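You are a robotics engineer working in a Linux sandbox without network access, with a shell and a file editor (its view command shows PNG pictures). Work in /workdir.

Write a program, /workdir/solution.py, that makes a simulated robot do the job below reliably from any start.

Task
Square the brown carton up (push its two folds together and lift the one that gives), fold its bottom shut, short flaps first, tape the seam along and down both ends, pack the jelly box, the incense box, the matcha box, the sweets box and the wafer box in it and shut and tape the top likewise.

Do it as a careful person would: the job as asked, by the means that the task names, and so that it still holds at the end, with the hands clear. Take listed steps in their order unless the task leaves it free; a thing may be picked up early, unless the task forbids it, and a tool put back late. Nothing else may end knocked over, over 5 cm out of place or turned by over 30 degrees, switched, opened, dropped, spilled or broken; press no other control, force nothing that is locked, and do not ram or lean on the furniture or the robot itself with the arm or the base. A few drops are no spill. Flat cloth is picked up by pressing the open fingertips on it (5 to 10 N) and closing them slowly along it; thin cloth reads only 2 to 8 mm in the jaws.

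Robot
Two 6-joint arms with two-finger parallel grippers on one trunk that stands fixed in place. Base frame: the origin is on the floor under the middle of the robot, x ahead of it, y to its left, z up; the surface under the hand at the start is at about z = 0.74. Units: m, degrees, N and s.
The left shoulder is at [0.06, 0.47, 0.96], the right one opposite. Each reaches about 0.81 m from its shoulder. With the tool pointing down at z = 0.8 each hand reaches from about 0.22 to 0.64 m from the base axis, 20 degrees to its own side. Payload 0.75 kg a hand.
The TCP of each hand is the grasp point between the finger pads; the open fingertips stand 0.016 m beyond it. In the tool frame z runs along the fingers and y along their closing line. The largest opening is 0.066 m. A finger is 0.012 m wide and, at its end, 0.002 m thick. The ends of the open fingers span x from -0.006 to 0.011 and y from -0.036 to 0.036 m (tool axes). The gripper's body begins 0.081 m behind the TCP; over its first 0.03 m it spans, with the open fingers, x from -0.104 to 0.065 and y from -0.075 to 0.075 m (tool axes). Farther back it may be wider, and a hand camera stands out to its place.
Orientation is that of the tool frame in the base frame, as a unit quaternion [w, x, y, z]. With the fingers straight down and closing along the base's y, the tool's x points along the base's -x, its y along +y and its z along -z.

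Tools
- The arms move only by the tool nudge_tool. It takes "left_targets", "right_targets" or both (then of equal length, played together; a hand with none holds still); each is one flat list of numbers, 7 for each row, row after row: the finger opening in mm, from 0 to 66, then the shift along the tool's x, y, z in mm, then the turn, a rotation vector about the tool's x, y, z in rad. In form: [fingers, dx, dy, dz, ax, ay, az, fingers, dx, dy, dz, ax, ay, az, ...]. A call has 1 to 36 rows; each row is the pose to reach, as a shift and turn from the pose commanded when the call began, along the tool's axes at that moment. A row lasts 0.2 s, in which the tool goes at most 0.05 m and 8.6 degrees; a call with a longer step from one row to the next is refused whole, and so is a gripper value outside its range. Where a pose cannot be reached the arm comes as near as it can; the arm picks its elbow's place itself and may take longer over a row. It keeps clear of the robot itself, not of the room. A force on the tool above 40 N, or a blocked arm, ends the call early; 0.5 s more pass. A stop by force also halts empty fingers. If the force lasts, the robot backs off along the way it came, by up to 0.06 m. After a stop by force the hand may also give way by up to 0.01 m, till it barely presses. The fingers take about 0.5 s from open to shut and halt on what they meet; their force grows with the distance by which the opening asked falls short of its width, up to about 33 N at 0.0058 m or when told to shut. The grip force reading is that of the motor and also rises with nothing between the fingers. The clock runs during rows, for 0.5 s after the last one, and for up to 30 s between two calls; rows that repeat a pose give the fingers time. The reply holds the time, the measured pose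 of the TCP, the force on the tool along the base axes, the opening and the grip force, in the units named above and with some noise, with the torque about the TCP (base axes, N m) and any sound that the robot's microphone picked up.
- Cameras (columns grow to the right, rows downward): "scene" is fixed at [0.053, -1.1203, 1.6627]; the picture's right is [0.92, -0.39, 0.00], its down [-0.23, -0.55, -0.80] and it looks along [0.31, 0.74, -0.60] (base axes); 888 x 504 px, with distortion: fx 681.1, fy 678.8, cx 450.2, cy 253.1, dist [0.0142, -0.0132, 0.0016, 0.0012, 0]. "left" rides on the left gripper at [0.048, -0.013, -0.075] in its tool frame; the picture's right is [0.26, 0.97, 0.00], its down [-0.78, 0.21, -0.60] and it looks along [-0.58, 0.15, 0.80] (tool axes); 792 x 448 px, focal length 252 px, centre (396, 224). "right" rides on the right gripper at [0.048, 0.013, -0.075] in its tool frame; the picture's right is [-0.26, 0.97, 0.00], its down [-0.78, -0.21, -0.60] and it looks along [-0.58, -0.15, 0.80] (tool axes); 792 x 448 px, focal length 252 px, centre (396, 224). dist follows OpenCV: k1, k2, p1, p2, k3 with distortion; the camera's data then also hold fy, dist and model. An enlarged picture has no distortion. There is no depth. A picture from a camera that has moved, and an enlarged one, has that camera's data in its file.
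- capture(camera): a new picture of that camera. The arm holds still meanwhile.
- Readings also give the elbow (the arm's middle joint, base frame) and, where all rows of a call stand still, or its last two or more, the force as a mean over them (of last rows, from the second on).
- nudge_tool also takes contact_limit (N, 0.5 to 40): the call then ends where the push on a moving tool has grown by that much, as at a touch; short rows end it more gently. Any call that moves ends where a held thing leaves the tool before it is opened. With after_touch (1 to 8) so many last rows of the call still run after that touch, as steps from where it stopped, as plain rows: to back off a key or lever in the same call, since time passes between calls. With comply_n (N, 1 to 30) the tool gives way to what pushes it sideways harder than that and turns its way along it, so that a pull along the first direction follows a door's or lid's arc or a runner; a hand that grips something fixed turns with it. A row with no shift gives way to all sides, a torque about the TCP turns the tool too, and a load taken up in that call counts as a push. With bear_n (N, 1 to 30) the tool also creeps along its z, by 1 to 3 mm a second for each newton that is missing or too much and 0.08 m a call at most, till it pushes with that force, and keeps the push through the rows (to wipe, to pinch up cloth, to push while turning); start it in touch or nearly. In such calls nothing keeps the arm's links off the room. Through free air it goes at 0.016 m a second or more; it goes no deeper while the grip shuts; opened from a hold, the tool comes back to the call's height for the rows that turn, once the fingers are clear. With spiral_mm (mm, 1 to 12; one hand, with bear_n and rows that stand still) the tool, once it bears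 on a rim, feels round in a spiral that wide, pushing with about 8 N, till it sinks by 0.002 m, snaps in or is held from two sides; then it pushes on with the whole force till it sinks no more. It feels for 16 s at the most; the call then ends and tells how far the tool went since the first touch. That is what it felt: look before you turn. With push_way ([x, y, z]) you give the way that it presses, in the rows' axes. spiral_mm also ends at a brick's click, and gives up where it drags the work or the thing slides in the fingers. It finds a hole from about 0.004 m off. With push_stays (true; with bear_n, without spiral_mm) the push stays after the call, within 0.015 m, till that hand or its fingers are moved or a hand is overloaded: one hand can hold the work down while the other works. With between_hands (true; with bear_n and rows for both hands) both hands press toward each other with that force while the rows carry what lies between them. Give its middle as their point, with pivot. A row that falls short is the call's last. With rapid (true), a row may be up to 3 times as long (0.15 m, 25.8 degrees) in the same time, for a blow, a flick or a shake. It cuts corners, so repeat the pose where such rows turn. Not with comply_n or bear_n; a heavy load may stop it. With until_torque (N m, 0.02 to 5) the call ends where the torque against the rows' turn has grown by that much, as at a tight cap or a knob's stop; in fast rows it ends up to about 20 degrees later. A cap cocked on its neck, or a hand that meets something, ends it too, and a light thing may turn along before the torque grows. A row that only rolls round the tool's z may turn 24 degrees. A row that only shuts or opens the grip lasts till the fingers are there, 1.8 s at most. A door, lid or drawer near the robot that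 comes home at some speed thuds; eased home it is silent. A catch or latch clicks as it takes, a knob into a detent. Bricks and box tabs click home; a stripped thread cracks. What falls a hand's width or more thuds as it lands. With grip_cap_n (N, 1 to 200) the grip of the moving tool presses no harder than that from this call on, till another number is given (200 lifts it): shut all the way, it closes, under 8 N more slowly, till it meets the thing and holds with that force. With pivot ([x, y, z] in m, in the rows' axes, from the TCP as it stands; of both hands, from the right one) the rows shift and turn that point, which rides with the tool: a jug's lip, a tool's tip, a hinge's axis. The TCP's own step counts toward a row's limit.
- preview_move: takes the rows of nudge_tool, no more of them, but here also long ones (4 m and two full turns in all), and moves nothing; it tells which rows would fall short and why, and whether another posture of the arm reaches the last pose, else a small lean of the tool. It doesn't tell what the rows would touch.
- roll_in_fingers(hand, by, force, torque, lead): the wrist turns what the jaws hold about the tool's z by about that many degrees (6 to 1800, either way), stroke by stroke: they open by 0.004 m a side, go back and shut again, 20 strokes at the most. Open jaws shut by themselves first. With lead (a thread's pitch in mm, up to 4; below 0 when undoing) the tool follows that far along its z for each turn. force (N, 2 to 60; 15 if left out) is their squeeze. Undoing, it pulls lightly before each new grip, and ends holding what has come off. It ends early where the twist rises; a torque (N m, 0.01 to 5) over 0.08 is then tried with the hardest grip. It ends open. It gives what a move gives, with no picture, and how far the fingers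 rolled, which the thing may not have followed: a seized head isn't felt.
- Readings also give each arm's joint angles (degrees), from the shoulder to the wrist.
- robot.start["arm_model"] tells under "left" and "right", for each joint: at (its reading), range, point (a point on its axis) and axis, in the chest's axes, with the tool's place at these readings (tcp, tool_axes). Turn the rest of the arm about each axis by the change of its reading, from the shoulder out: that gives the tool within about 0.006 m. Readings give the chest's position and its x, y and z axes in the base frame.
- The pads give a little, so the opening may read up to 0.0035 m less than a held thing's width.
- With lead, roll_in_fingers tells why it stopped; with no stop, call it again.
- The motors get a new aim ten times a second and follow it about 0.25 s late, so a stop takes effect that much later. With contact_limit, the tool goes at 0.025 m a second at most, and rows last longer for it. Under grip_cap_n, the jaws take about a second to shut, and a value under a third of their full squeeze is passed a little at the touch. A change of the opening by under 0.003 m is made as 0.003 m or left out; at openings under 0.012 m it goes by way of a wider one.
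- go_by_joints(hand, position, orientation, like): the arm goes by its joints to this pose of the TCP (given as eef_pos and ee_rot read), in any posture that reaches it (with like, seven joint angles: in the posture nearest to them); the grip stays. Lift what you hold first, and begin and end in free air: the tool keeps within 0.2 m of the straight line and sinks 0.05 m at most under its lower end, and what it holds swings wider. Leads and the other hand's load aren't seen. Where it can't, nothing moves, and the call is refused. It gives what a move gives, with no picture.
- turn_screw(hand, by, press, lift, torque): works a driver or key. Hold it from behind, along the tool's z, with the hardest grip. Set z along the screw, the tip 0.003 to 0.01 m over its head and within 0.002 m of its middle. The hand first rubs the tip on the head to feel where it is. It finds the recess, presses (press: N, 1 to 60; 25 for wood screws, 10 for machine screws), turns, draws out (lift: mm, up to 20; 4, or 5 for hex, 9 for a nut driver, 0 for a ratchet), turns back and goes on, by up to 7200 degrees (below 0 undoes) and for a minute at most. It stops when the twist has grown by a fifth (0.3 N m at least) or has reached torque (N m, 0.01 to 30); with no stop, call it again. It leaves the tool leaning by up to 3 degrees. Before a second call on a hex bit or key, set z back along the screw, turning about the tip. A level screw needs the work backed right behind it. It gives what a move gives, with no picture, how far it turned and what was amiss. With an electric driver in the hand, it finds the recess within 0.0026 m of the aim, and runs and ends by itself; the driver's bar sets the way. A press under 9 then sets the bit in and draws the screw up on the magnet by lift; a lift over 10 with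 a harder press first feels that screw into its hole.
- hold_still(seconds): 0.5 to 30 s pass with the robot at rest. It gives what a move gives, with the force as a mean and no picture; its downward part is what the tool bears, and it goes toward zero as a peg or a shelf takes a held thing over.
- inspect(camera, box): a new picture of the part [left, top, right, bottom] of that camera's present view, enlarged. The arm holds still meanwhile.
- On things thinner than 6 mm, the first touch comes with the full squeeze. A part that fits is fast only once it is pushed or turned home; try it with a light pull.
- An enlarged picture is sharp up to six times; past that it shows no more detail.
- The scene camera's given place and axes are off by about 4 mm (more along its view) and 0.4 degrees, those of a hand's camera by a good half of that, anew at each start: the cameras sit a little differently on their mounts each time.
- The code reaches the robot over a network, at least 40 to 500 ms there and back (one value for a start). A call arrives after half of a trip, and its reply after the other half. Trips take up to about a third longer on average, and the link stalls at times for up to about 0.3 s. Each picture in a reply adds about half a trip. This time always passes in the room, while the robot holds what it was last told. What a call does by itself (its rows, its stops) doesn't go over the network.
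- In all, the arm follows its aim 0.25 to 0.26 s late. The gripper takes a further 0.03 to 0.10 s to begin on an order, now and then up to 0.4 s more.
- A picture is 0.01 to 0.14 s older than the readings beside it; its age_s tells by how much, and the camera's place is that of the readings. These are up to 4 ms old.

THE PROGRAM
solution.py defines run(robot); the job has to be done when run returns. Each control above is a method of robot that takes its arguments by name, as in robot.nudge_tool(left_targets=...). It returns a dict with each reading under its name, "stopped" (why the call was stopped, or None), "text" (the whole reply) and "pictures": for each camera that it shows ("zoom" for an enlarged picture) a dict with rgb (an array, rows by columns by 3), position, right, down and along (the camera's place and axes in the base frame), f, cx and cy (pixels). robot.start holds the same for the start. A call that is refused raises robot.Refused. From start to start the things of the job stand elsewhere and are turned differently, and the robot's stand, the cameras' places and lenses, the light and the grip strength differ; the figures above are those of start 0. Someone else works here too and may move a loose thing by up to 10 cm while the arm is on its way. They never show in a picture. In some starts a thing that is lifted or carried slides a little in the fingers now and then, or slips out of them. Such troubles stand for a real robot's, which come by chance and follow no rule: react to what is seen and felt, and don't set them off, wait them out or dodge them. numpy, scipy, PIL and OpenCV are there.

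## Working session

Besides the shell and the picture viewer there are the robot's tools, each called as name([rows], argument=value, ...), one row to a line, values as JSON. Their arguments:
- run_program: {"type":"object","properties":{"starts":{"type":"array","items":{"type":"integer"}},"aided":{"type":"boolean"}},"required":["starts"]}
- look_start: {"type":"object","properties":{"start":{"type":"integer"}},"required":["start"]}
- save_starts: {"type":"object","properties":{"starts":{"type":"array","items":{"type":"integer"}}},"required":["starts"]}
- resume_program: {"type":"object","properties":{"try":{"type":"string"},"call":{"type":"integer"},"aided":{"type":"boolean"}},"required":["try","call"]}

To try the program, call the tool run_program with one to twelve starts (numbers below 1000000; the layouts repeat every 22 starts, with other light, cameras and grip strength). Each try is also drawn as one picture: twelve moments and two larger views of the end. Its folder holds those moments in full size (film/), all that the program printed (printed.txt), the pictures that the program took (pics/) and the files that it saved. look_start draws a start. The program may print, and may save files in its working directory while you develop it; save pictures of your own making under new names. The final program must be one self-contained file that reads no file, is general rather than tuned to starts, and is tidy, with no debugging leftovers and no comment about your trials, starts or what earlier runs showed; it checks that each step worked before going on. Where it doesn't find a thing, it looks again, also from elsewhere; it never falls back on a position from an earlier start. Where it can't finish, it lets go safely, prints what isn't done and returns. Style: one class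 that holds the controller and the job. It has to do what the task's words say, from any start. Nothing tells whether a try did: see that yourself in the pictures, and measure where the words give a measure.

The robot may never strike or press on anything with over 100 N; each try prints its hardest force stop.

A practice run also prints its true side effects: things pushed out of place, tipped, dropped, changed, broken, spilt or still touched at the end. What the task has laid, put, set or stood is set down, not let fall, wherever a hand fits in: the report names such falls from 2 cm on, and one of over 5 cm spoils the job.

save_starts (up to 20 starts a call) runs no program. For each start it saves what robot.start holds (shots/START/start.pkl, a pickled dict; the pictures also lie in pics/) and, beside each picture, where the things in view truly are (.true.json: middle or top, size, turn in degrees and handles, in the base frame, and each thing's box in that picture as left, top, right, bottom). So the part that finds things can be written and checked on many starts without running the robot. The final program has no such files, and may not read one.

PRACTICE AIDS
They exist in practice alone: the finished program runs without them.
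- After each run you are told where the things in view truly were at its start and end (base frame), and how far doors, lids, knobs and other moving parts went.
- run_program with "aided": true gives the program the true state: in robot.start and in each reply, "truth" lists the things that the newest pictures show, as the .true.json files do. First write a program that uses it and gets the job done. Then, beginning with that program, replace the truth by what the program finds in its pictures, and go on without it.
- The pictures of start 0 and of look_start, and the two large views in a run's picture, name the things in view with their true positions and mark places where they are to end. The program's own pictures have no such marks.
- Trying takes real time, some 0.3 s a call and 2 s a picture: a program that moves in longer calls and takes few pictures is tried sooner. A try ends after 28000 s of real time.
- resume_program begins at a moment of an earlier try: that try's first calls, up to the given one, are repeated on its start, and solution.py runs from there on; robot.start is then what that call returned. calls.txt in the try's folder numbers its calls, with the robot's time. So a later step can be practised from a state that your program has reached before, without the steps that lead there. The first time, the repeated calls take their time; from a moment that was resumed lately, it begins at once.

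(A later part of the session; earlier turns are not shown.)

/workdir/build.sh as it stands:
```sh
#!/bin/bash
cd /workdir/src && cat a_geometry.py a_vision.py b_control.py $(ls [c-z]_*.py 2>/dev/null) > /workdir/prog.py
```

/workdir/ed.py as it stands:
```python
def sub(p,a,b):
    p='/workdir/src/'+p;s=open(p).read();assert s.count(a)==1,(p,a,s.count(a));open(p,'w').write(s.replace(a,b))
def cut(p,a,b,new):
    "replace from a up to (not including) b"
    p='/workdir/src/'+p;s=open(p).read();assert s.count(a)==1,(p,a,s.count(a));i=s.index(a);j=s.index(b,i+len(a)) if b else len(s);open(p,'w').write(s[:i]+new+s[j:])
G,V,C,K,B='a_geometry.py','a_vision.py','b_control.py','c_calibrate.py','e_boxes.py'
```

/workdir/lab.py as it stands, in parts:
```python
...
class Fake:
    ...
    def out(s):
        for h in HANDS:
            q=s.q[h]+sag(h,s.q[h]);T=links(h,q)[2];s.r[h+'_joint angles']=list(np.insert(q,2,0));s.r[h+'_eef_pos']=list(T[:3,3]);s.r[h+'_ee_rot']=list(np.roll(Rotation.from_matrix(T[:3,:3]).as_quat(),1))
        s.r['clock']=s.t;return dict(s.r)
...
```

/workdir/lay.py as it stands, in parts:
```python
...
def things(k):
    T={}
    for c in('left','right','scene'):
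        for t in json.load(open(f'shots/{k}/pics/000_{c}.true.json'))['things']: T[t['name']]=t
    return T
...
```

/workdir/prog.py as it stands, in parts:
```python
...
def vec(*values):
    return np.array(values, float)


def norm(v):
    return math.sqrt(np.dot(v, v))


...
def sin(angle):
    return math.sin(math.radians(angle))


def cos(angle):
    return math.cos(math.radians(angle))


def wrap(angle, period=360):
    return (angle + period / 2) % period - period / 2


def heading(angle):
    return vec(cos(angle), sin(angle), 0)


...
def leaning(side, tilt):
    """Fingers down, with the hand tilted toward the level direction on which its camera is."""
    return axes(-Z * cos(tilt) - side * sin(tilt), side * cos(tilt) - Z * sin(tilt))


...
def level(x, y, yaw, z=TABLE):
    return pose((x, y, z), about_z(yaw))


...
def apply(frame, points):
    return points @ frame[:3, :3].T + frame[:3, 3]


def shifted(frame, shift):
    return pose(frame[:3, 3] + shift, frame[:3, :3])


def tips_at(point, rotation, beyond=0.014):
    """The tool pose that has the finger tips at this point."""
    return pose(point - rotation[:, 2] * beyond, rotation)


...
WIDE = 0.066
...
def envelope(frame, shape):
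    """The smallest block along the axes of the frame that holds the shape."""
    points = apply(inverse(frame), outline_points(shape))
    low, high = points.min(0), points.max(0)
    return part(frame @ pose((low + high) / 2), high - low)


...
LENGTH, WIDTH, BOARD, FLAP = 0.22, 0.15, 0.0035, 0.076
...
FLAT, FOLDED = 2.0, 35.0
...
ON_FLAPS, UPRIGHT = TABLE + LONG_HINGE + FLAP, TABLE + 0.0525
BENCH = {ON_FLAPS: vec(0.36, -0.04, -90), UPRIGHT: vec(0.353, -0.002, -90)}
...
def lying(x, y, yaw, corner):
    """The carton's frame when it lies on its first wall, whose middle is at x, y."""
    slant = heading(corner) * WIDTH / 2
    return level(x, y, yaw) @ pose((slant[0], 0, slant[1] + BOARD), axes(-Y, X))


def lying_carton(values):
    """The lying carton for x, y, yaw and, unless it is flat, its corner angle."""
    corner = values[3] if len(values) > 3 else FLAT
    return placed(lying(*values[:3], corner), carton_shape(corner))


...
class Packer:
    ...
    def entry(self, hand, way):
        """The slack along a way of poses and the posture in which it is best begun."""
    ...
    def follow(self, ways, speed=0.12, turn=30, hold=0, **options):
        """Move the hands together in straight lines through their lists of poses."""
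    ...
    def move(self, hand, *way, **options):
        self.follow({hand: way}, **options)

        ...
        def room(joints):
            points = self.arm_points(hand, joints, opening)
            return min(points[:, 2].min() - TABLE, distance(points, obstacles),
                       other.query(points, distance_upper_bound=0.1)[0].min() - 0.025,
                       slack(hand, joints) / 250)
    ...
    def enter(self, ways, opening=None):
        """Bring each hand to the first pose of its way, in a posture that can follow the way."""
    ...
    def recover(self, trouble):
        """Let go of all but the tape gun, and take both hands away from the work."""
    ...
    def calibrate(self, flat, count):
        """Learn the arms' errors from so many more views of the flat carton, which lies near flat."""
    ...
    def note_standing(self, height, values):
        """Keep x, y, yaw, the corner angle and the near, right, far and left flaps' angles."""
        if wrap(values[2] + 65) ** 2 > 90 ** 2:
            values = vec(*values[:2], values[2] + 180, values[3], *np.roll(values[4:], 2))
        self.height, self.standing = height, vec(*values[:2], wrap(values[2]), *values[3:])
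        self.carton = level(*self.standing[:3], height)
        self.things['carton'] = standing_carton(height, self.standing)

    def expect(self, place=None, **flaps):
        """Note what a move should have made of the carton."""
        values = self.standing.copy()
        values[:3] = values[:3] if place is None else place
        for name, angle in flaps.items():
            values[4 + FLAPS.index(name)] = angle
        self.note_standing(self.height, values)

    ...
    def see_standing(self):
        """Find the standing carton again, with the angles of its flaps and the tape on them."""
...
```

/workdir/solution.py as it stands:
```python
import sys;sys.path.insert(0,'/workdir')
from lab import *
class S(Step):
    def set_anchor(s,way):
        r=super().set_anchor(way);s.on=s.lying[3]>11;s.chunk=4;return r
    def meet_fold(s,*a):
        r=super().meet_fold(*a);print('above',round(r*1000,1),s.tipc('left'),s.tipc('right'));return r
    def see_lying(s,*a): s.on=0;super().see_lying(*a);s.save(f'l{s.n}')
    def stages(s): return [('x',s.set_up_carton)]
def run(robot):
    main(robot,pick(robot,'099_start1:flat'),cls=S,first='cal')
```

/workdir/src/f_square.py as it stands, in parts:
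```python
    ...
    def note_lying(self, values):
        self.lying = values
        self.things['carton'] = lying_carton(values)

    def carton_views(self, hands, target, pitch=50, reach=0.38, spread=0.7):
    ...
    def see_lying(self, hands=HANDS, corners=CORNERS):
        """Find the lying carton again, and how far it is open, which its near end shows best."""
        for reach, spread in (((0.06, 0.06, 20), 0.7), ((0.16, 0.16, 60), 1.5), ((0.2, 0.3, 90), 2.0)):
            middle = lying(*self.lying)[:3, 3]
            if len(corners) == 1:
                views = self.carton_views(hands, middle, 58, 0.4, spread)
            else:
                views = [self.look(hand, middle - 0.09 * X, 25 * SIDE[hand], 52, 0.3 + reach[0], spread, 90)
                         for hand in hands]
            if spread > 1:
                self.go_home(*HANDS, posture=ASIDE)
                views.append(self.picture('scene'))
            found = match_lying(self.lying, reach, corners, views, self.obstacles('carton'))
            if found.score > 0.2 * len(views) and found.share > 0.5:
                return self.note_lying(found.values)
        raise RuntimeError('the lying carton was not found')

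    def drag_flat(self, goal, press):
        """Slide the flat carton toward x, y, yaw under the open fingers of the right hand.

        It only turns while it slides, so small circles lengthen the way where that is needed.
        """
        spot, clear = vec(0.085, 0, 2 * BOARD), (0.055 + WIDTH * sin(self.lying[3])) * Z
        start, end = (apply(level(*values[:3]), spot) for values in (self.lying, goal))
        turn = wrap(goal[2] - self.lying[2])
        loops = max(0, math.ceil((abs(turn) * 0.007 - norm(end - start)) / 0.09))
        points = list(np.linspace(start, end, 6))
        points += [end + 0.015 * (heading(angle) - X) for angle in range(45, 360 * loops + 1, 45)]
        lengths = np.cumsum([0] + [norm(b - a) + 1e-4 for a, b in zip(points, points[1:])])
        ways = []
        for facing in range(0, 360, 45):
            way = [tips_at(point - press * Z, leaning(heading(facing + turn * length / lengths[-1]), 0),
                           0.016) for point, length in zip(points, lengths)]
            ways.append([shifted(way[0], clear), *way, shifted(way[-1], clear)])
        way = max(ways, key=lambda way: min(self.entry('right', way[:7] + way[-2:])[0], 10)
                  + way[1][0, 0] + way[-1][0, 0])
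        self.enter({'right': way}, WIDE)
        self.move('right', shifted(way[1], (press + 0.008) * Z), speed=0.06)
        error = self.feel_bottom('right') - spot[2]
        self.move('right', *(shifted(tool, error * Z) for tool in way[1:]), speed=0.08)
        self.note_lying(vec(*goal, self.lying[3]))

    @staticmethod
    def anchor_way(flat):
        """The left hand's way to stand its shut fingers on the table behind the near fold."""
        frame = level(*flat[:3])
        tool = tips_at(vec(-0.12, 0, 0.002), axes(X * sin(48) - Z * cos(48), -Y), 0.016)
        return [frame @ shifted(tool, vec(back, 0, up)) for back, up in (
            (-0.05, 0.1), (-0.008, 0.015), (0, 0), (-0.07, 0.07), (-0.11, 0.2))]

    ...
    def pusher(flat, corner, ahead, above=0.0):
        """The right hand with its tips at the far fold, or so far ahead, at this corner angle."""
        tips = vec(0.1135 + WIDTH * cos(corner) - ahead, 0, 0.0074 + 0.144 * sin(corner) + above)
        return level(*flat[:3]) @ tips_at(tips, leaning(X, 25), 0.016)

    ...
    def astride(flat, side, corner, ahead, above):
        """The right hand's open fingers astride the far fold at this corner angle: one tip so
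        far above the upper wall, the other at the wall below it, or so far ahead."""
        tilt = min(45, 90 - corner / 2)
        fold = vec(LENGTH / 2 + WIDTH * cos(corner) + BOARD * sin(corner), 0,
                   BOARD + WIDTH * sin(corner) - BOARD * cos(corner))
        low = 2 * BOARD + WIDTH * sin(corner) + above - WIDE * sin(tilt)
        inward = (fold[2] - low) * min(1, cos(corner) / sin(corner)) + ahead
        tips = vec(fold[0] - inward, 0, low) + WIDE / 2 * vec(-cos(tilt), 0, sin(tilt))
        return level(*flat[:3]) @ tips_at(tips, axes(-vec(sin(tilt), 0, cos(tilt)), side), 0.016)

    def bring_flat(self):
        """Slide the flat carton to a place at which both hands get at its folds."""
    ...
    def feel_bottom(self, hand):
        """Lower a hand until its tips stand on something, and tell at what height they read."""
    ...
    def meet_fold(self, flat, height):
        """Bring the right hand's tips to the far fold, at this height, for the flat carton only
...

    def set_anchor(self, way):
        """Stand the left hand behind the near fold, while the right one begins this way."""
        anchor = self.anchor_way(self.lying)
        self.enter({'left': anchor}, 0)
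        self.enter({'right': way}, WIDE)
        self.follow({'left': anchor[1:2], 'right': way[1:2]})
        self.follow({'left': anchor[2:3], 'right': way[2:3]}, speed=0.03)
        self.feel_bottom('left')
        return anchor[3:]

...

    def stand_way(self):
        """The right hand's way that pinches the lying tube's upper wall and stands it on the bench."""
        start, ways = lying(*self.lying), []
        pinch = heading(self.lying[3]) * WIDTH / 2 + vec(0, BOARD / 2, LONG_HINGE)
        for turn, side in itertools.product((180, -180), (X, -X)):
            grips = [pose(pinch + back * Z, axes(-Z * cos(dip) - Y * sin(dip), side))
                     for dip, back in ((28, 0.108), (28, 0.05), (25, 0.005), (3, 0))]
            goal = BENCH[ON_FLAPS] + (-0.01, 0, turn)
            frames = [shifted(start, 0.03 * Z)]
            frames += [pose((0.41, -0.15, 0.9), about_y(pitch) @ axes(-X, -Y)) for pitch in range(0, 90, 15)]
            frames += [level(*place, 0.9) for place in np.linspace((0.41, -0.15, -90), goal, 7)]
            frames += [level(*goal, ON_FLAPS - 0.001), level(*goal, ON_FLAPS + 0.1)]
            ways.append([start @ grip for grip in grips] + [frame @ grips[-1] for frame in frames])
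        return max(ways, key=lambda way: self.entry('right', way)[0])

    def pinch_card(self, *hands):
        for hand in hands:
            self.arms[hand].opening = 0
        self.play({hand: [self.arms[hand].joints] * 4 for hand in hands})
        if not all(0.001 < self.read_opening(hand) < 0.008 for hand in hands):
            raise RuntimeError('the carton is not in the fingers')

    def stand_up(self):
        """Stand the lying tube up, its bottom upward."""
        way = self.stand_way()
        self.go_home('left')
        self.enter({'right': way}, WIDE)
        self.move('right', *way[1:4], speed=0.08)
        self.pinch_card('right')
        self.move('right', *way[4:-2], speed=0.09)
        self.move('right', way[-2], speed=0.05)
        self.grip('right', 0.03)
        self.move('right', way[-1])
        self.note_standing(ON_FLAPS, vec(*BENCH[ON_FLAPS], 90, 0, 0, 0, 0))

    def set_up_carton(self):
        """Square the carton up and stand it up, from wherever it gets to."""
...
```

resume_program(try="099_start1", call=196, aided=true)

```text
start 1: the program ran to its end; ended at 978 s after 223 calls; force stops 6, the hardest at 40 N; side effects: none; picture: runs/100_start1/film.png
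truly, at the start (base frame, m): jelly box middle [0.301, 0.047, 0.756], turned -133.0 degrees; brown carton inside top [0.488, -0.286, 0.818], turned -90.0 degrees; incense box middle [0.416, -0.061, 0.754], turned -78.0 degrees; matcha box middle [0.611, -0.101, 0.759], turned 85.0 degrees; sweets box middle [0.289, -0.074, 0.756], turned -9.0 degrees; wafer box middle [0.509, 0.037, 0.758], turned 106.0 degrees; brown carton back bottom flap middle [0.443, -0.436, 0.751], turned to 0.0 degrees (shut 90.0, open 0.0); brown carton back wall middle [0.532, -0.436, 0.751], turned to 178.0 degrees (shut 90.0, open 0.0); brown carton front bottom flap middle [0.444, -0.286, 0.742], turned to 0.0 degrees (shut 90.0, open 0.0); brown carton left bottom flap middle [0.448, -0.251, 0.748], turned to 0.0 degrees (shut 90.0, open 0.0); brown carton right bottom flap middle [0.447, -0.471, 0.744], turned to -0.0 degrees (shut 90.0, open 0.0); brown carton left wall middle [0.533, -0.251, 0.748], turned to 2.0 degrees (shut 90.0, open 0.0); brown carton right wall middle [0.532, -0.472, 0.744], turned to 2.0 degrees (shut 90.0, open 0.0); brown carton back top flap middle [0.621, -0.437, 0.751], turned to 0.0 degrees (shut 90.0, open 0.0); brown carton front top flap middle [0.622, -0.287, 0.742], turned to 0.0 degrees (shut 90.0, open 0.0); brown carton left top flap middle [0.618, -0.252, 0.748], turned to 0.0 degrees (shut 90.0, open 0.0)
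truly, at the end (base frame, m): brown carton middle [0.43, -0.103, 0.742], turned -90.0 degrees; jelly box middle [0.365, 0.208, 0.756], turned -90.0 degrees; brown carton inside top [0.385, -0.103, 0.818], turned -90.0 degrees; incense box middle [0.502, 0.213, 0.754], turned -90.0 degrees; matcha box middle [0.434, 0.211, 0.759], turned 90.0 degrees; wafer box middle [0.569, 0.211, 0.758], turned 90.0 degrees; brown carton right bottom flap middle [0.346, -0.285, 0.765], turned to -0.2 degrees (shut 90.0, open 0.0); brown carton back bottom flap middle [0.342, -0.245, 0.793], turned to 0.2 degrees (shut 90.0, open 0.0); brown carton right wall middle [0.431, -0.285, 0.766], turned to 18.4 degrees (shut 90.0, open 0.0); brown carton back wall middle [0.431, -0.245, 0.793], turned to 161.6 degrees (shut 90.0, open 0.0); red tape gun middle [0.488, -0.664, 0.769], turned -4.0 degrees; brown carton right top flap middle [0.516, -0.284, 0.765], turned to -0.2 degrees (shut 90.0, open 0.0); brown carton back top flap middle [0.52, -0.244, 0.793], turned to 0.4 degrees (shut 90.0, open 0.0)
truly, parts that move: brown carton back bottom flap turns from 90 (shut) to 0 (open) degrees: 0 at the start, 0 to 0.2 on the way, 0.2 at the end; brown carton back wall turns from 90 (shut) to 0 (open) degrees: 178 at the start, 105.6 to 178 on the way, 161.6 at the end; brown carton front bottom flap turns from 90 (shut) to 0 (open) degrees: 0 at the start, 0 to 0.8 on the way, 0.8 at the end; brown carton left bottom flap turns from 90 (shut) to 0 (open) degrees: 0 at the start, 0 to 0.1 on the way, 0.1 at the end; brown carton right bottom flap turns from 90 (shut) to 0 (open) degrees: -0 at the start, -0.2 to -0 on the way, -0.2 at the end; brown carton left wall turns from 90 (shut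) to 0 (open) degrees: 2 at the start, 2 to 74.4 on the way, 35.1 at the end; brown carton right wall turns from 90 (shut) to 0 (open) degrees: 2 at the start, 2 to 74.4 on the way, 18.4 at the end; brown carton back top flap turns from 90 (shut) to 0 (open) degrees: 0 at the start, 0 to 0.4 on the way, 0.4 at the end
Not done: x | troubles 6 cpu 48
```

```bash
cd /workdir; cat runs/100_start1/log.txt | cut -c1-200 | head -90
```

```text
above 1.5 l tip -118,3,1 lag -2,-3,-5 o0 r tip 262,-2,7 lag 1,2,2 o66
#219 see_lying 417,-141,-90,22 | root 415,-143 yaw -90.2 +n tilt 0 w 22 
[l219 call 219 t=556]
 227 l tip -119,2,1 F -9,-7,8 o0 r tip 192,-1,58 F 1,8,-8 o66 | root 415,-139 yaw -90.5 +n tilt 0 w 24 
 228 l tip -119,2,1 F -8,-8,8 o0 r tip 175,-2,83 F 1,0,-8 o66 | root 415,-135 yaw -90.7 +n tilt 0 w 34 
 229 l tip -118,2,1 F -8,-7,8 o0 r tip 152,-1,105 F 2,-1,-8 o66 | root 415,-134 yaw -90.7 +n tilt 4 w 40 
 230 l tip -118,2,1 F -8,-6,8 o0 r tip 129,-0,123 F 2,-1,-7 o66 | root 415,-134 yaw -90.5 +n tilt 9 w 44 
 231 l tip -123,8,1 F -14,-5,10 o0 r tip 114,10,136 F 18,1,1 o66 | root 423,-128 yaw -89.8 +n tilt 12 w 45 
   !232 stopped in row 4 (right hand): the force on the tool passed its limit at 40 N (the readings are from after the stop); the commanded pose is now the measured one
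     q 12,16,114,55,51,-28 F5,-0,2
Trouble: a move was cut short: stopped in row 4 (right hand): the force on the tool passed its limit at 40 N (the readings are from after the stop); the commanded pose is now the measured one
 233 l tip -123,12,5 F 1,-1,3 o10 r tip 118,30,147 F 13,3,8 o66 | root 433,-132 yaw -86.9 +n tilt 12 w 45 
 234 l tip -123,12,5 F -1,-2,3 o11 r tip 119,30,147 F 13,4,8 o66 | root 433,-132 yaw -86.9 +n tilt 12 w 45 
 235 l tip -157,12,53 F 7,10,-10 o16 r tip 110,25,147 F 3,3,4 o66 | root 432,-102 yaw -87.5 +n tilt 3 w 38 
 236 l tip -164,12,65 F 8,11,-11 o16 r tip 110,25,147 F 3,3,4 o66 | root 432,-95 yaw -87.5 +n tilt 2 w 35 
   !237 stopped in row 3 (left hand): the force on the tool passed its limit at 40 N (the readings are from after the stop); the commanded pose is now the measured one
     q 38,42,90,76,28,-11 F4,-4,-2
#237 see_lying RAISED a move was cut short: stopped in row 3 (left hand): the force on the tool passed its limit at 40 N (the readings are from after the stop); the commanded pose is now the measured 
Trouble: a move was cut short: stopped in row 3 (left hand): the force on the tool passed its limit at 40 N (the readings are from after the stop); the commanded pose is now the measured one
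   !240 heard: thud
 247 l tip -116,3,9 F -8,-7,10 o0 r tip 191,-2,58 F 1,11,-6 o66 | root 460,-128 yaw -91.5 +n tilt 0 w 8 
 248 l tip -116,3,9 F -7,-6,9 o0 r tip 174,-3,83 F 1,-1,-8 o66 | root 460,-128 yaw -91.6 +n tilt 0 w 8 
 249 l tip -116,3,9 F -7,-5,8 o0 r tip 152,-0,107 F -1,-0,-7 o66 | root 460,-128 yaw -91.6 +n tilt 0 w 7 
 250 l tip -116,3,9 F -6,-5,8 o0 r tip 128,-1,125 F 0,-1,-6 o66 | root 460,-128 yaw -91.5 +n tilt 0 w 7 
 251 l tip -116,3,9 F -6,-5,9 o0 r tip 99,-1,131 F 1,-1,-6 o66 | root 460,-128 yaw -91.6 +n tilt 0 w 7 
 252 l tip -116,3,9 F -5,-4,9 o0 r tip 70,1,128 F 4,-10,1 o66 | root 460,-128 yaw -91.6 +n tilt 0 w 6 
 253 l tip -116,3,9 F -6,-4,10 o0 r tip 64,1,126 F 4,-10,2 o66 | root 460,-128 yaw -91.6 +n tilt 0 w 6 
 254 l tip -175,0,53 F 8,9,-7 o0 r tip 64,1,126 F 5,-9,3 o66 | root 456,-116 yaw -91.4 +n tilt 0 w 6 
 255 l tip -209,-0,134 F 8,10,-4 o0 r tip 63,1,126 F 2,-4,2 o66 | root 456,-116 yaw -91.4 +n tilt 0 w 6 
 256 l tip -230,0,199 F 1,-3,-7 o0 r tip 63,2,126 F 2,-5,2 o66 | root 456,-116 yaw -91.4 +n tilt 0 w 6 
 257 l tip -230,1,200 F 0,-1,-7 o0 r tip 34,0,118 F 5,-10,0 o66 | root 456,-116 yaw -91.4 +n tilt 0 w 6 
 258 l tip -230,1,201 F 1,-0,-6 o0 r tip 7,0,99 F 6,-10,1 o66 | root 456,-116 yaw -91.4 +n tilt 0 w 6 
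 259 l tip -230,2,201 F 1,0,-6 o0 r tip 2,1,94 F 7,-10,1 o66 | root 456,-116 yaw -91.4 +n tilt 0 w 6 
 260 l tip -230,2,202 F 2,1,-6 o0 r tip 2,1,95 F 7,-8,1 o66 | root 456,-116 yaw -91.4 +n tilt 0 w 6 
 261 l tip -230,2,202 F 2,2,-4 o0 r tip 2,1,95 F 6,-8,1 o66 | root 456,-116 yaw -91.4 +n tilt 0 w 6 
 262 l tip -230,2,203 F 2,2,-5 o0 r tip 2,1,95 F 5,-8,1 o66 | root 456,-116 yaw -91.4 +n tilt 0 w 6 
 263 l tip -230,2,204 F 1,3,-5 o0 r tip 1,1,95 F 5,-6,1 o66 | root 456,-116 yaw -91.4 +n tilt 0 w 6 
 264 l tip -230,2,204 F 2,3,-4 o0 r tip 1,1,95 F 4,-7,1 o66 | root 456,-116 yaw -91.4 +n tilt 0 w 6 
 265 l tip -230,2,204 F 1,3,-4 o0 r tip 36,-0,122 F -7,11,-4 o66 | root 456,-116 yaw -91.4 +n tilt 0 w 6 
 266 l tip -230,2,205 F 2,3,-3 o0 r tip 83,-0,142 F -4,10,-5 o66 | root 456,-116 yaw -91.4 +n tilt 0 w 6 
 267 l tip -230,2,205 F 2,3,-4 o0 r tip 120,0,171 F -1,0,-8 o66 | root 456,-116 yaw -91.4 +n tilt 0 w 6 
 268 l tip -230,3,206 F 3,2,-3 o0 r tip 134,0,209 F -2,-2,-8 o66 | root 456,-116 yaw -91.4 +n tilt 0 w 6 
#279 see_lying 457,-114,-92,6 | root 456,-116 yaw -91.4 +n tilt 0 w 6 
[l279 call 279 t=666]
#290 see_lying 414,-145,-90,2 | root 412,-146 yaw -90.0 +n tilt 0 w 2 
[l290 call 290 t=709]
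above 2.1 l tip -119,1,1 lag -1,-1,-5 o0 r tip 262,-3,8 lag 0,2,2 o66
#312 see_lying 416,-135,-90,22 | root 414,-136 yaw -89.7 +n tilt 0 w 22 
[l312 call 312 t=761]
 320 l tip -119,1,1 F -10,-9,9 o0 r tip 191,-3,59 F 1,10,-7 o66 | root 414,-130 yaw -90.2 +n tilt 0 w 24 
 321 l tip -119,1,1 F -9,-9,9 o0 r tip 175,-4,83 F 1,1,-8 o66 | root 414,-128 yaw -90.4 +n tilt 0 w 34 
 322 l tip -118,1,1 F -9,-8,8 o0 r tip 153,-2,105 F 2,-1,-8 o66 | root 415,-128 yaw -90.3 +n tilt 4 w 39 
 323 l tip -118,1,1 F -8,-8,8 o0 r tip 130,0,124 F 3,-0,-6 o66 | root 415,-127 yaw -90.0 +n tilt 9 w 44 
 324 l tip -125,11,1 F -10,0,9 o0 r tip 113,8,134 F 18,-1,1 o66 | root 424,-119 yaw -90.2 +n tilt 11 w 45 
   !325 stopped in row 4 (right hand): the force on the tool passed its limit at 40 N (the readings are from after the stop); the commanded pose is now the measured one
     q 13,16,114,55,50,-28 F5,2,3
Trouble: a move was cut short: stopped in row 4 (right hand): the force on the tool passed its limit at 40 N (the readings are from after the stop); the commanded pose is now the measured one
 326 l tip -122,12,6 F -1,-2,2 o11 r tip 120,30,146 F 12,2,8 o66 | root 433,-125 yaw -86.4 +n tilt 12 w 46 
 327 l tip -122,12,6 F -1,-2,3 o11 r tip 120,30,146 F 12,3,6 o66 | root 432,-126 yaw -86.5 +n tilt 12 w 46 
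 328 l tip -156,13,52 F 7,10,-10 o16 r tip 111,25,146 F 2,2,2 o66 | root 431,-96 yaw -87.5 +n tilt 4 w 38 
 329 l tip -164,11,65 F 7,10,-11 o16 r tip 111,24,146 F 1,3,2 o66 | root 430,-88 yaw -87.1 +n tilt 2 w 34 
   !330 stopped in row 4 (left hand): the force on the tool passed its limit at 40 N (the readings are from after the stop); the commanded pose is now the measured one
     q 38,41,91,77,27,-11 F5,-4,-3
#330 see_lying RAISED a move was cut short: stopped in row 4 (left hand): the force on the tool passed its limit at 40 N (the readings are from after the stop); the commanded pose is now the measured 
Trouble: a move was cut short: stopped in row 4 (left hand): the force on the tool passed its limit at 40 N (the readings are from after the stop); the commanded pose is now the measured one
 340 l tip -117,3,9 F -7,-6,10 o0 r tip 191,-1,60 F 0,9,-7 o66 | root 456,-111 yaw -90.2 +n tilt 0 w 2 
 341 l tip -116,3,9 F -7,-6,10 o0 r tip 174,-2,84 F -0,-0,-7 o66 | root 456,-111 yaw -90.2 +n tilt 0 w 2 
 342 l tip -116,3,9 F -6,-4,9 o0 r tip 152,-1,106 F 1,-2,-7 o66 | root 456,-111 yaw -90.2 +n tilt 0 w 2 
 343 l tip -116,3,9 F -6,-5,9 o0 r tip 128,0,126 F 0,-1,-8 o66 | root 456,-111 yaw -90.2 +n tilt 0 w 2 
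 344 l tip -116,3,9 F -6,-4,8 o0 r tip 98,-1,132 F 2,-0,-7 o66 | root 456,-111 yaw -90.2 +n tilt 0 w 2 
 345 l tip -116,3,9 F -5,-3,8 o0 r tip 70,0,129 F 4,-10,2 o66 | root 456,-112 yaw -90.3 +n tilt 0 w 2 
 346 l tip -116,3,9 F -4,-3,9 o0 r tip 63,-0,126 F 5,-10,2 o66 | root 456,-112 yaw -90.3 +n tilt 0 w 2 
 347 l tip -175,-2,52 F 8,10,-7 o0 r tip 63,0,126 F 5,-9,4 o66 | root 456,-112 yaw -90.3 +n tilt 0 w 2 
 348 l tip -210,-1,134 F 7,10,-5 o0 r tip 62,1,127 F 4,-7,2 o66 | root 456,-112 yaw -90.3 +n tilt 0 w 2 
 349 l tip -230,-1,199 F 1,-1,-7 o0 r tip 62,1,127 F 4,-9,2 o66 | root 456,-112 yaw -90.3 +n tilt 0 w 2 
 350 l tip -230,-0,200 F 1,-1,-7 o0 r tip 35,-1,117 F 7,-9,2 o66 | root 456,-112 yaw -90.3 +n tilt 0 w 2 
 351 l tip -230,0,201 F 1,-1,-6 o0 r tip 9,1,99 F 7,-10,2 o66 | root 456,-112 yaw -90.3 +n tilt 0 w 2 
 352 l tip -230,0,201 F 1,1,-5 o0 r tip 3,1,94 F 7,-11,0 o66 | root 456,-112 yaw -90.3 +n tilt 0 w 2 
 353 l tip -230,1,202 F 1,1,-5 o0 r tip 2,1,94 F 8,-9,1 o66 | root 456,-112 yaw -90.3 +n tilt 0 w 2 
 354 l tip -230,1,203 F 2,1,-5 o0 r tip 2,1,94 F 6,-8,1 o66 | root 456,-112 yaw -90.3 +n tilt 0 w 2 
 355 l tip -229,1,203 F 3,2,-4 o0 r tip 2,1,94 F 5,-6,1 o66 | root 456,-112 yaw -90.3 +n tilt 0 w 2 
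 356 l tip -229,1,203 F 3,2,-5 o0 r tip 2,1,94 F 5,-6,1 o66 | root 456,-112 yaw -90.3 +n tilt 0 w 2 
 357 l tip -230,1,204 F 3,2,-5 o0 r tip 2,1,94 F 5,-6,2 o66 | root 456,-112 yaw -90.3 +n tilt 0 w 2 
 358 l tip -230,1,204 F 2,2,-4 o0 r tip 36,-0,124 F -6,11,-4 o66 | root 456,-112 yaw -90.3 +n tilt 0 w 2 
 359 l tip -230,1,204 F 3,3,-4 o0 r tip 84,1,143 F -4,12,-4 o66 | root 456,-112 yaw -90.3 +n tilt 0 w 2 
 360 l tip -230,2,205 F 2,2,-3 o0 r tip 122,1,171 F -1,-1,-8 o66 | root 456,-112 yaw -90.3 +n tilt 0 w 2 
 361 l tip -230,2,205 F 2,3,-4 o0 r tip 135,-1,210 F -2,-1,-8 o66 | root 456,-112 yaw -90.3 +n tilt 0 w 2 
#365 see_lying 457,-110,-90,2 | root 456,-111 yaw -90.2 +n tilt 0 w 2 
[l365 call 365 t=856]
#373 see_lying 413,-147,-90,2 | root 412,-148 yaw -90.0 +n tilt 0 w 2 
```

```bash
cd /workdir; cat src/g_fold.py src/z_job.py
```

```text
    # ------------------------------------------------------------ the standing carton

    def note_standing(self, height, values):
        """Keep x, y, yaw, the corner angle and the near, right, far and left flaps' angles."""
        if wrap(values[2] + 65) ** 2 > 90 ** 2:
            values = vec(*values[:2], values[2] + 180, values[3], *np.roll(values[4:], 2))
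        self.height, self.standing = height, vec(*values[:2], wrap(values[2]), *values[3:])
        self.carton = level(*self.standing[:3], height)
        self.things['carton'] = standing_carton(height, self.standing)

    def expect(self, place=None, **flaps):
        """Note what a move should have made of the carton."""
        values = self.standing.copy()
        values[:3] = values[:3] if place is None else place
        for name, angle in flaps.items():
            values[4 + FLAPS.index(name)] = angle
        self.note_standing(self.height, values)

    def flap(self, name):
        return self.standing[4 + FLAPS.index(name)]

    def see_standing(self):
        """Find the standing carton again, with the angles of its flaps and the tape on them."""
        others, self.seen, middle = self.obstacles('carton'), False, self.carton[:3, 3]
        for reach, away, spread in (((0.12, 0.12, 36), 0.44, 0.7), ((0.2, 0.2, 88), 0.5, 1.0),
                                    ((0.2, 0.2, 88), 0.5, 1.6)):
            views = list(map(trace_lines, self.carton_views(HANDS, middle + 0.04 * Z, 48, away, spread)))
            for height in dict.fromkeys((self.height, ON_FLAPS, UPRIGHT)):
                score, values = match_standing(height, self.standing, reach, views, others)
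                tops = [top for top in (height, ON_FLAPS) if has_tape(views, level(*values[:3], top))]
                if score > (40 if tops else 90):
                    self.seen, self.taped = True, bool(tops)
                    if self.taped:
                        return self.note_standing(tops[0], np.r_[values[:4], [88] * 4])
                    return self.note_standing(height, values)
            middle = (self.carton[:3, 3] + vec(*values[:2], self.height)) / 2
        raise RuntimeError('the standing carton was not found')

    def at_corner(self, hand, slant, tilt, press):
        """In the carton's frame, open fingers astride of the hand's own upright edge."""
        out = SIDE[hand] * heading(-slant)
        corner = SIDE[hand] * vec(0.1135 - 0.033 * sin(slant), 0.033 * cos(slant) - 0.0785, 0)
        rotation, height = leaning(out, tilt), 0.8515 if self.height == ON_FLAPS else 0.81
        return tips_at(corner + out * (0.003 - press) - 0.003 * rotation[:, 0]
                       + (height - self.height) * Z, rotation, 0.016)

    def cage_way(self, hand, goal):
        """A hand's way when the carton is slid to x, y, yaw between both."""
        frames = [level(*place, self.height) for place in np.linspace(self.standing[:3], goal, 6)]
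        ways = []
        for tilt, slant in itertools.product((55, 48), (35, 25, 45, 18)):
            off, on = (self.at_corner(hand, slant, tilt, press) for press in (-0.04, 0.004))
            ways.append([shifted(frames[0] @ off, 0.07 * Z), frames[0] @ off,
                         *(frame @ on for frame in frames),
                         frames[-1] @ off, shifted(frames[-1] @ off, 0.07 * Z)])
        return self.best_way(hand, ways, WIDE)

    def best_way(self, hand, ways, opening, target='carton'):
        """The first of the ways that is easy to follow and clear of all but its target."""
        def ease(way):
            return min(self.entry(hand, way)[0], 6)
        ways = sorted(ways, key=ease, reverse=True)
        return next((way for way in ways if self.is_open(hand, way, opening, [target])), ways[0])

    def stretch(self, ways, first, last=None, **options):
        """Follow a stretch of each hand's way."""
        self.follow({hand: way[first:last] for hand, way in ways.items()}, **options)

    def is_at(self, goal, within=0.01):
        return steps(self.carton, level(*goal, self.height), within, 6) == 1

    def slide_carton(self, goal):
        ways = {hand: self.cage_way(hand, goal) for hand in HANDS}
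        self.enter(ways, WIDE)
        self.stretch(ways, 1, 2)
        self.stretch(ways, 2, 3, speed=0.05)
        self.stretch(ways, 3, 8, speed=0.06, turn=15)
        self.expect(goal)
        self.stretch(ways, 8)

    def true_up(self):
        """Pinch both short flaps of the open tube and bring it, square, to the bench."""
        goal, ways = vec(*BENCH[ON_FLAPS], 92), {}
        for hand in HANDS:
            options, slope = [], self.flap(hand)
            for facing, tilt in itertools.product((0, 180), (0, 15)):
                def pinch(x, y, yaw, corner, back=0.0):
                    wall = level(x, y, yaw, ON_FLAPS) @ pose(
                        SIDE[hand] * X * (LENGTH + BOARD) / 2 + SHORT_HINGE * Z, about_z(corner - 90))
                    return (wall @ pose((0, 0, 0), about_y(-SIDE[hand] * slope) @ spin(tilt * X))
                            @ pose((0.035 + back) * Z, leaning(heading(facing - 90), 0)))
                options.append([pinch(*self.standing[:4], 0.08),
                                *(pinch(*stop) for stop in np.linspace(self.standing[:4], goal, 5)),
                                pinch(*goal, 0.08)])
            ways[hand] = self.best_way(hand, options, 0.04)
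        self.enter(ways, 0.04)
        self.stretch(ways, 1, 2, speed=0.08)
        self.pinch_card(*HANDS)
        self.stretch(ways, 2, 6, speed=0.05, turn=15, hold=2)
        self.note_standing(ON_FLAPS, vec(*goal, *self.standing[4:]))
        for hand in HANDS:
            self.grip(hand, 0.03)
        self.stretch(ways, 6)

    def bring_carton(self, goal, within=0.01):
        self.persist('slide the carton', functools.partial(self.slide_carton, goal),
                     lambda: self.is_at(goal, within))

    def persist(self, what, step, is_done, tries=4):
        """Take a step with the standing carton and look at it, until it is done."""
        if not self.seen:
            self.see_standing()
        for _ in range(tries):
            if is_done():
                return
            try:
                step()
            except RuntimeError as trouble:
                self.recover(trouble)
            self.see_standing()
        if not is_done():
            raise TimeoutError(f'could not {what}')

    # ------------------------------------------------------------ folding the flaps

    def at_flap(self, name, angle, rotation, radius, off, along=0.0):
        """The tips so far up a flap and off its outer face, when the flap is at this angle."""
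        k = FLAPS.index(name)
        out = heading(90 * k - 90)
        hinge = out * LENGTH / 2 + Z * SHORT_HINGE if k % 2 else out * WIDTH / 2 + Z * LONG_HINGE
        return self.carton @ tips_at(hinge + along * X + radius * (Z * cos(angle) - out * sin(angle))
                                     + off * (out * cos(angle) + Z * sin(angle)), rotation)

    def bend_short_flaps(self):
        """Bend both short flaps in at once, so far that they stay nearly shut."""
        ways = {}
        for hand in HANDS:
            out = SIDE[hand] * X
            arc = [self.at_flap(hand, angle, leaning(out, np.interp(angle, (0, 60, 90, 138), (8, 44, 45, 37))),
                                np.interp(angle, (90, 138), (0.05, 0.043)), 0.009)
                   for angle in (0, 30, 60, 90, 115, 138, 115, 90, 60)]
            aside = shifted(arc[0], self.carton[:3, :3] @ out * 0.025)
            ways[hand] = [shifted(aside, 0.06 * Z), aside, *arc,
                          shifted(arc[-1], self.carton[:3, :3] @ out * 0.03 + 0.05 * Z)]
        self.enter(ways, 0.05)
        self.stretch(ways, 1, 2)
        self.stretch(ways, 2, 8, speed=0.07)
        self.wait(5)
        self.expect(left=74, right=74)
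        self.stretch(ways, 8, speed=0.1)

    def long_flap_way(self, hand):
        """The way on which a hand turns its long flap by the corner, which does not push the
        carton away, and then presses it down with the outer finger."""
        name, side, ways = LONG_FLAP[hand], SIDE[hand], []
        for tilt in (55, 65, 45):
            def at(angle, turned, off, opening=0.0):
                turn = spin(side * turned * X)
                tool = self.at_flap(name, angle, turn @ leaning(side * X, tilt), 0.058, off, side * 0.087)
                return shifted(tool, self.carton[:3, :3] @ turn @ Y * -side * opening / 2)
            held = [at(angle, angle, BOARD / 2) for angle in np.linspace(self.flap(name), 50, 4)]
            pressed = [at(angle, turned, 0.006, 0.034)
                       for angle, turned in ((50, 25), (62, 0), (80, -12), (105, -12))]
            down = at(105, -12, 0.008)
            above, outside = (shifted(down, 0.07 * Z + side * by * self.carton[:3, 1]) for by in (0.02, 0.04))
            lead = [held[0] @ pose(-0.07 * Z), *held, *pressed] if self.flap(name) < FOLDED else [outside]
            ways.append([*lead, down, above])
        return self.best_way(hand, ways, 0.034)

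    def wedge_tool(self, above, along=0.0):
        return self.carton @ tips_at(vec(along, 0.035, SHORT_HINGE + above), leaning(-Y, 0), 0.016)

    def wedge_short_flaps(self):
        """Spread the right hand's fingers between the short flaps and take these down level."""
        above, angles = 0.011, np.arange(-20, 21, 0.5)
        self.move('right', self.wedge_tool(above), speed=0.05)
        self.grip('right', WIDE)
        for _ in range(14):
            tips = apply(inverse(self.carton) @ self.tool('right'), 0.016 * Z)[2] - SHORT_HINGE
            gaps = (LENGTH - 2 * FLAP * np.cos(np.radians(angles))
                    - 0.77 * (BOARD + FLAP * np.sin(np.radians(angles)) - tips))
            rise = angles[np.abs(gaps - self.read_opening('right')).argmin()]
            if rise <= -3:
                return
            while self.arms['right'].opening > self.read_opening('right') + 0.004:
                self.arms['right'].opening -= 0.003
            above -= 0.005 if rise > 8 else 0.003
            self.move('right', self.wedge_tool(above), speed=0.03)
        raise RuntimeError('the short flaps slipped from the fingers')

    def fold_long_flap(self, hand, way):
        """Fold a long flap that stands between the hand's fingers, and keep it down."""
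        self.pinch_card(hand)
        self.move(hand, *way[2:5], speed=0.05, turn=20)
        self.grip(hand, 0.034)
        self.move(hand, *way[5:9], speed=0.05)
        self.arms[hand].opening = 0.012
        self.move(hand, way[9], speed=0.05, hold=1)

    def fold_over_wedge(self, way):
        """Fold the near flap over the short ones while the right hand holds them level."""
        wedge = [self.wedge_tool(0.06, 0.15), self.wedge_tool(0.05)]
        self.enter({'left': way}, 0.04)
        self.enter({'right': wedge + [self.wedge_tool(-0.02)]}, 0.05)
        self.follow({'left': way[1:2], 'right': wedge[1:]})
        self.wedge_short_flaps()
        self.fold_long_flap('left', way)
        self.grip('right', 0.03)
        self.move('right', *wedge[::-1])

    def fold_long_flaps(self):
        """Bring both long flaps down and hold them so for a while, so that they stay half shut."""
        ways = {hand: self.long_flap_way(hand) for hand in HANDS}
        for k, hand in enumerate(sorted(HANDS, key=lambda hand: self.flap(LONG_FLAP[hand]) < FOLDED)):
            way = ways[hand]
            if self.flap(LONG_FLAP[hand]) >= FOLDED:
                self.enter({hand: way}, 0.012)
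                self.move(hand, way[1], speed=0.05)
            elif k == 0:
                self.fold_over_wedge(way)
            else:
                self.enter({hand: way}, 0.04)
                self.move(hand, way[1])
                self.fold_long_flap(hand, way)
            self.expect(left=88, right=88, **{LONG_FLAP[hand]: 90})
        self.wait(5)
        self.expect(near=52, far=52)
        self.stretch(ways, -1, speed=0.05)

    def fold_flaps(self):
        shorts = self.flap('left'), self.flap('right')
        if max(self.flap('near'), self.flap('far')) >= FOLDED:
            self.bring_carton(BENCH[self.height], 0.03)
        else:
            if self.height == UPRIGHT or max(shorts) > 45 or abs(self.standing[2] + 90) > 35:
                self.bring_carton(BENCH[self.height], 0.017 if self.height == ON_FLAPS else 0.01)
            if self.height == ON_FLAPS and max(shorts) <= 45:
                self.persist('stand the carton square', self.true_up, lambda: (
                    self.is_at(BENCH[ON_FLAPS], 0.017) and abs(self.standing[3] - 90) < 3.5))
            if min(shorts) < 62:
                return self.bend_short_flaps()
        return self.fold_long_flaps()

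    def shut_end(self):
        """Fold the upper end shut, short flaps first."""
        self.persist('fold the flaps', self.fold_flaps, lambda: self.standing[4:].min() >= FOLDED, 8)

    # ------------------------------------------------------------ the job

    def stages(self):
        return [('finding the carton', self.survey),
                ('finding the boxes and the tape gun', self.find_things),
                ('setting the boxes aside', self.park_boxes),
                ('squaring the carton up', self.set_up_carton),
                ('folding the bottom shut', self.shut_end),
                ('taping the bottom', self.tape_end),
                ('turning the carton over', self.turn_over),
                ('packing the boxes', self.pack),
                ('folding the top shut', self.shut_end),
                ('taping the top', self.tape_end)]

    def clear_away(self):
        """Put the gun back, and take the empty hands away from the table."""
        with contextlib.suppress(RuntimeError, TimeoutError):
            self.stow_gun()
        for hand in HANDS:
            with contextlib.suppress(RuntimeError):
                if self.arms[hand].load:
                    self.let_go(hand)
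                self.go_home(hand)

    def work(self):
        """Go through the stages, each at most three times, and tell what is left undone."""
        stages, failures = self.stages(), 0
        while stages and failures < 3:
            try:
                stages[0][1]()
                stages, failures = stages[1:], 0
            except RuntimeError as trouble:
                self.recover(trouble)
                failures += 1
            except TimeoutError as trouble:
                self.recover(trouble)
                break
        self.clear_away()
        if stages:
            print('Not done:', ', '.join(title for title, _ in stages))
        else:
            print('The carton is packed and taped.')


def run(robot):
    Packer(robot).work()
```

```bash
cd /workdir; cat > /tmp/e.py <<'E'
import sys;sys.path.insert(0,'/workdir')
from ed import *
F='f_square.py'
sub(F,'''        self.lying = values
        self.things['carton'] = lying_carton(values)
''','''        self.lying, self.seen = values, True
        self.things['carton'] = lying_carton(values)

    def upset_lying(self, corner):
        """Note that the lying carton is being bent to this angle, and may be anywhere on its way."""
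        self.lying, self.seen = vec(*self.lying[:3], corner), False
        shapes = [lying_carton(vec(*self.lying[:3], angle)) for angle in (FLAT, 90, corner + 20)]
        self.things['carton'] = [envelope(level(*self.lying[:3]), sum(shapes, []))]
''')
cut(F,"    def drag_flat","    @staticmethod\n    def anchor_way",'''    def drag_flat(self, goal, press):
        """Press the carton flat and slide it toward x, y, yaw under the right hand's open fingers.

        It only turns while it slides, so small circles lengthen the way where that is needed.
        """
        spot, corner = vec(0.085, 0, 2 * BOARD), self.lying[3]
        start, end = (apply(level(*values[:3]), spot) for values in (self.lying, goal))
        arc = [start + WIDTH * (heading(self.lying[2]) * (cos(angle) - 1) + Z * sin(angle))
               for angle in np.linspace(corner, 4.5, 1 + int(corner / 12))]
        turn = wrap(goal[2] - self.lying[2])
        loops = max(0, math.ceil((abs(turn) * 0.007 - norm(end - start)) / 0.09))
        points = list(np.linspace(start, end, 6))
        points += [end + 0.015 * (heading(angle) - X) for angle in range(45, 360 * loops + 1, 45)]
        lengths = np.cumsum([0] + [norm(b - a) + 1e-4 for a, b in zip(points, points[1:])])
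        ways = []
        for facing in range(0, 360, 45):
            def at(point, share=0.0):
                return tips_at(point - press * Z, leaning(heading(facing + turn * share), 0), 0.016)
            ways.append(([at(arc[0] + 0.06 * Z), *map(at, arc[:-1]), at(start + (press + 0.008) * Z)],
                         [*map(at, points, lengths / lengths[-1]),
                          at(points[-1] + 0.06 * Z + (arc[0] - start)[2] * Z, 1.0)]))
        down, along = max(ways, key=lambda way: way[1][0][0, 0] + way[1][-1][0, 0] + min(
            self.entry('right', way[0] + way[1][:6] + way[1][-2:])[0], 10))
        self.enter({'right': down + along}, WIDE)
        self.move('right', *down[1:], speed=0.06)
        error = self.feel_bottom('right') - spot[2]
        self.move('right', *(shifted(tool, error * Z) for tool in along), speed=0.08)
        self.note_lying(vec(*goal, corner))

''')
sub(F,'''        tilt = min(45, 90 - corner / 2)
''','''        tilt = 23
''')
sub(F,"min(1, cos(corner) / sin(corner)) + ahead","min(0.3, cos(corner) / sin(corner)) + ahead")
cut(F,"    def set_anchor","    def stand_way",'''    def set_anchor(self, way, corner):
        """Stand the left hand behind the near fold, while the right one begins this way, on
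        which it bends the carton to this corner angle. Give the left hand's way out."""
        anchor = self.anchor_way(self.lying)
        self.enter({'left': anchor}, 0)
        self.enter({'right': way}, WIDE)
        self.upset_lying(corner)
        self.follow({'left': anchor[1:2], 'right': way[1:2]})
        self.follow({'left': anchor[2:3], 'right': way[2:3]}, speed=0.03)
        self.feel_bottom('left')
        return anchor[3:]

    def open_flat(self, height, firmness):
        """Push the folds together and lift the one that gives."""
        flat, near = self.lying, self.pusher(self.lying, 0, -0.018)
        lift = [self.pusher(flat, angle, firmness * share) for angle, share in (
            (0, 1), (5, 1), (10, 1), (20, 1), (30, 0.9), (45, 0.7), (60, 0.5), (75, 0.5))]
        away = [self.pusher(flat, angle, -0.005) for angle in (60, 45, 30)]
        away.append(self.pusher(flat, 30, -0.02, 0.11))
        leave = self.set_anchor([shifted(near, 0.1 * Z), shifted(near, 0.015 * Z), near] + lift + away, 25)
        above = self.meet_fold(flat, height + WIDTH * (sin(flat[3]) - sin(FLAT)))
        self.move('right', shifted(lift[0], above * Z), speed=0.03)
        self.move('right', *lift[1:], speed=0.05)
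        self.move('right', *away, speed=0.08)
        self.move('left', *leave)

    def bend_past_square(self):
        """Bend the half open carton past square to its stop, so that it springs back to square.

        Once it leans over, the finger on top keeps it from sliding, and the left hand makes room.
        """
        flat, corner, ways = self.lying, self.lying[3], []
        for side in (Y, -Y):
            at = functools.partial(self.astride, flat, side)
            ways.append((
                [at(corner, -0.025, 0.08), at(corner, -0.025, 0.015), at(corner, -0.008, 0.007)],
                [at(angle, 0.008, np.interp(angle, (50, 85, 100), (0.007, 0.002, -0.007)))
                 for angle in (*range(round(corner), 85, 10), 85, 100)],
                [at(angle, 0.006, -0.008) for angle in (112, 124, 135)],
                [at(125, -0.012, 0.005), at(105, -0.012, 0.008), at(85, -0.012, 0.012), at(80, -0.012, 0.08)]))
        start, lift, over, back = max(ways, key=lambda way: self.entry('right', sum(way, []))[0])
        leave = self.set_anchor(start + lift + over + back, 90)
        self.move('right', *lift, speed=0.05)
        self.move('left', *leave)
        self.move('right', *over, speed=0.05, hold=20)
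        self.move('right', *back, speed=0.08)

    def square_up(self, pushes):
        """Take the next step toward a square carton; pushes gives ways to push on a flat one."""
        self.bring_flat()
        if len(self.flats) < 2 and self.lying[3] < 4:
            self.calibrate(self.lying, 5)
        if self.lying[3] < 10:
            self.open_flat(*next(pushes))
        else:
            self.bend_past_square()

''')
sub(F,'''        self.move('right', *way[1:4], speed=0.08)
        self.pinch_card('right')
''','''        self.move('right', *way[1:4], speed=0.08)
        self.pinch_card('right')
        self.note_standing(ON_FLAPS, vec(*BENCH[ON_FLAPS], 90, 0, 0, 0, 0))
        self.things['carton'] += lying_carton(self.lying)
''')
cut(F,"        self.note_standing(ON_FLAPS, vec(*BENCH[ON_FLAPS], 90, 0, 0, 0, 0))\n\n    def set_up","",'''        self.expect()

    def has_stood_up(self):
        """Find the carton again, and tell whether it stands."""
        try:
            self.see_lying()
            return False
        except RuntimeError:
            if self.standing is None:
                raise
        self.see_standing()
        return True

    def set_up_carton(self):
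        """Square the carton up and stand it up, from wherever it gets to."""
        pushes = itertools.cycle(((0.0075, 0.028), (0.006, 0.032), (0.009, 0.032), (0.011, 0.036),
                                  (0.0045, 0.036)))
        for _ in range(14):
            if not self.seen and self.has_stood_up():
                return None
            try:
                if abs(self.lying[3] - 90) < 8 and self.entry('right', self.stand_way())[0] > 0:
                    self.stand_up()
                    return self.see_standing()
                self.square_up(pushes)
            except RuntimeError as trouble:
                self.recover(trouble)
            self.seen = False
        raise TimeoutError('the carton could not be squared up')
''')
sub(F,'''        for reach, spread in (((0.06, 0.06, 20), 0.7), ((0.16''','''        self.seen = False
        for reach, spread in (((0.06, 0.06, 20), 0.7), ((0.16''')
E
python3 /tmp/e.py; ./build.sh; sed -i "s/def set_anchor(s,way):/def set_anchor(s,way,c):/; s/r=super().set_anchor(way);s.on=s.lying\[3\]>11/r=super().set_anchor(way,c);s.on=c>60/; s/pick(robot,'099_start1:flat')/'100:l219'/" solution.py; cat solution.py | tail -3
```

```text
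    def stages(s): return [('x',s.set_up_carton)]
def run(robot):
    main(robot,'100:l219',cls=S,first='cal')
```

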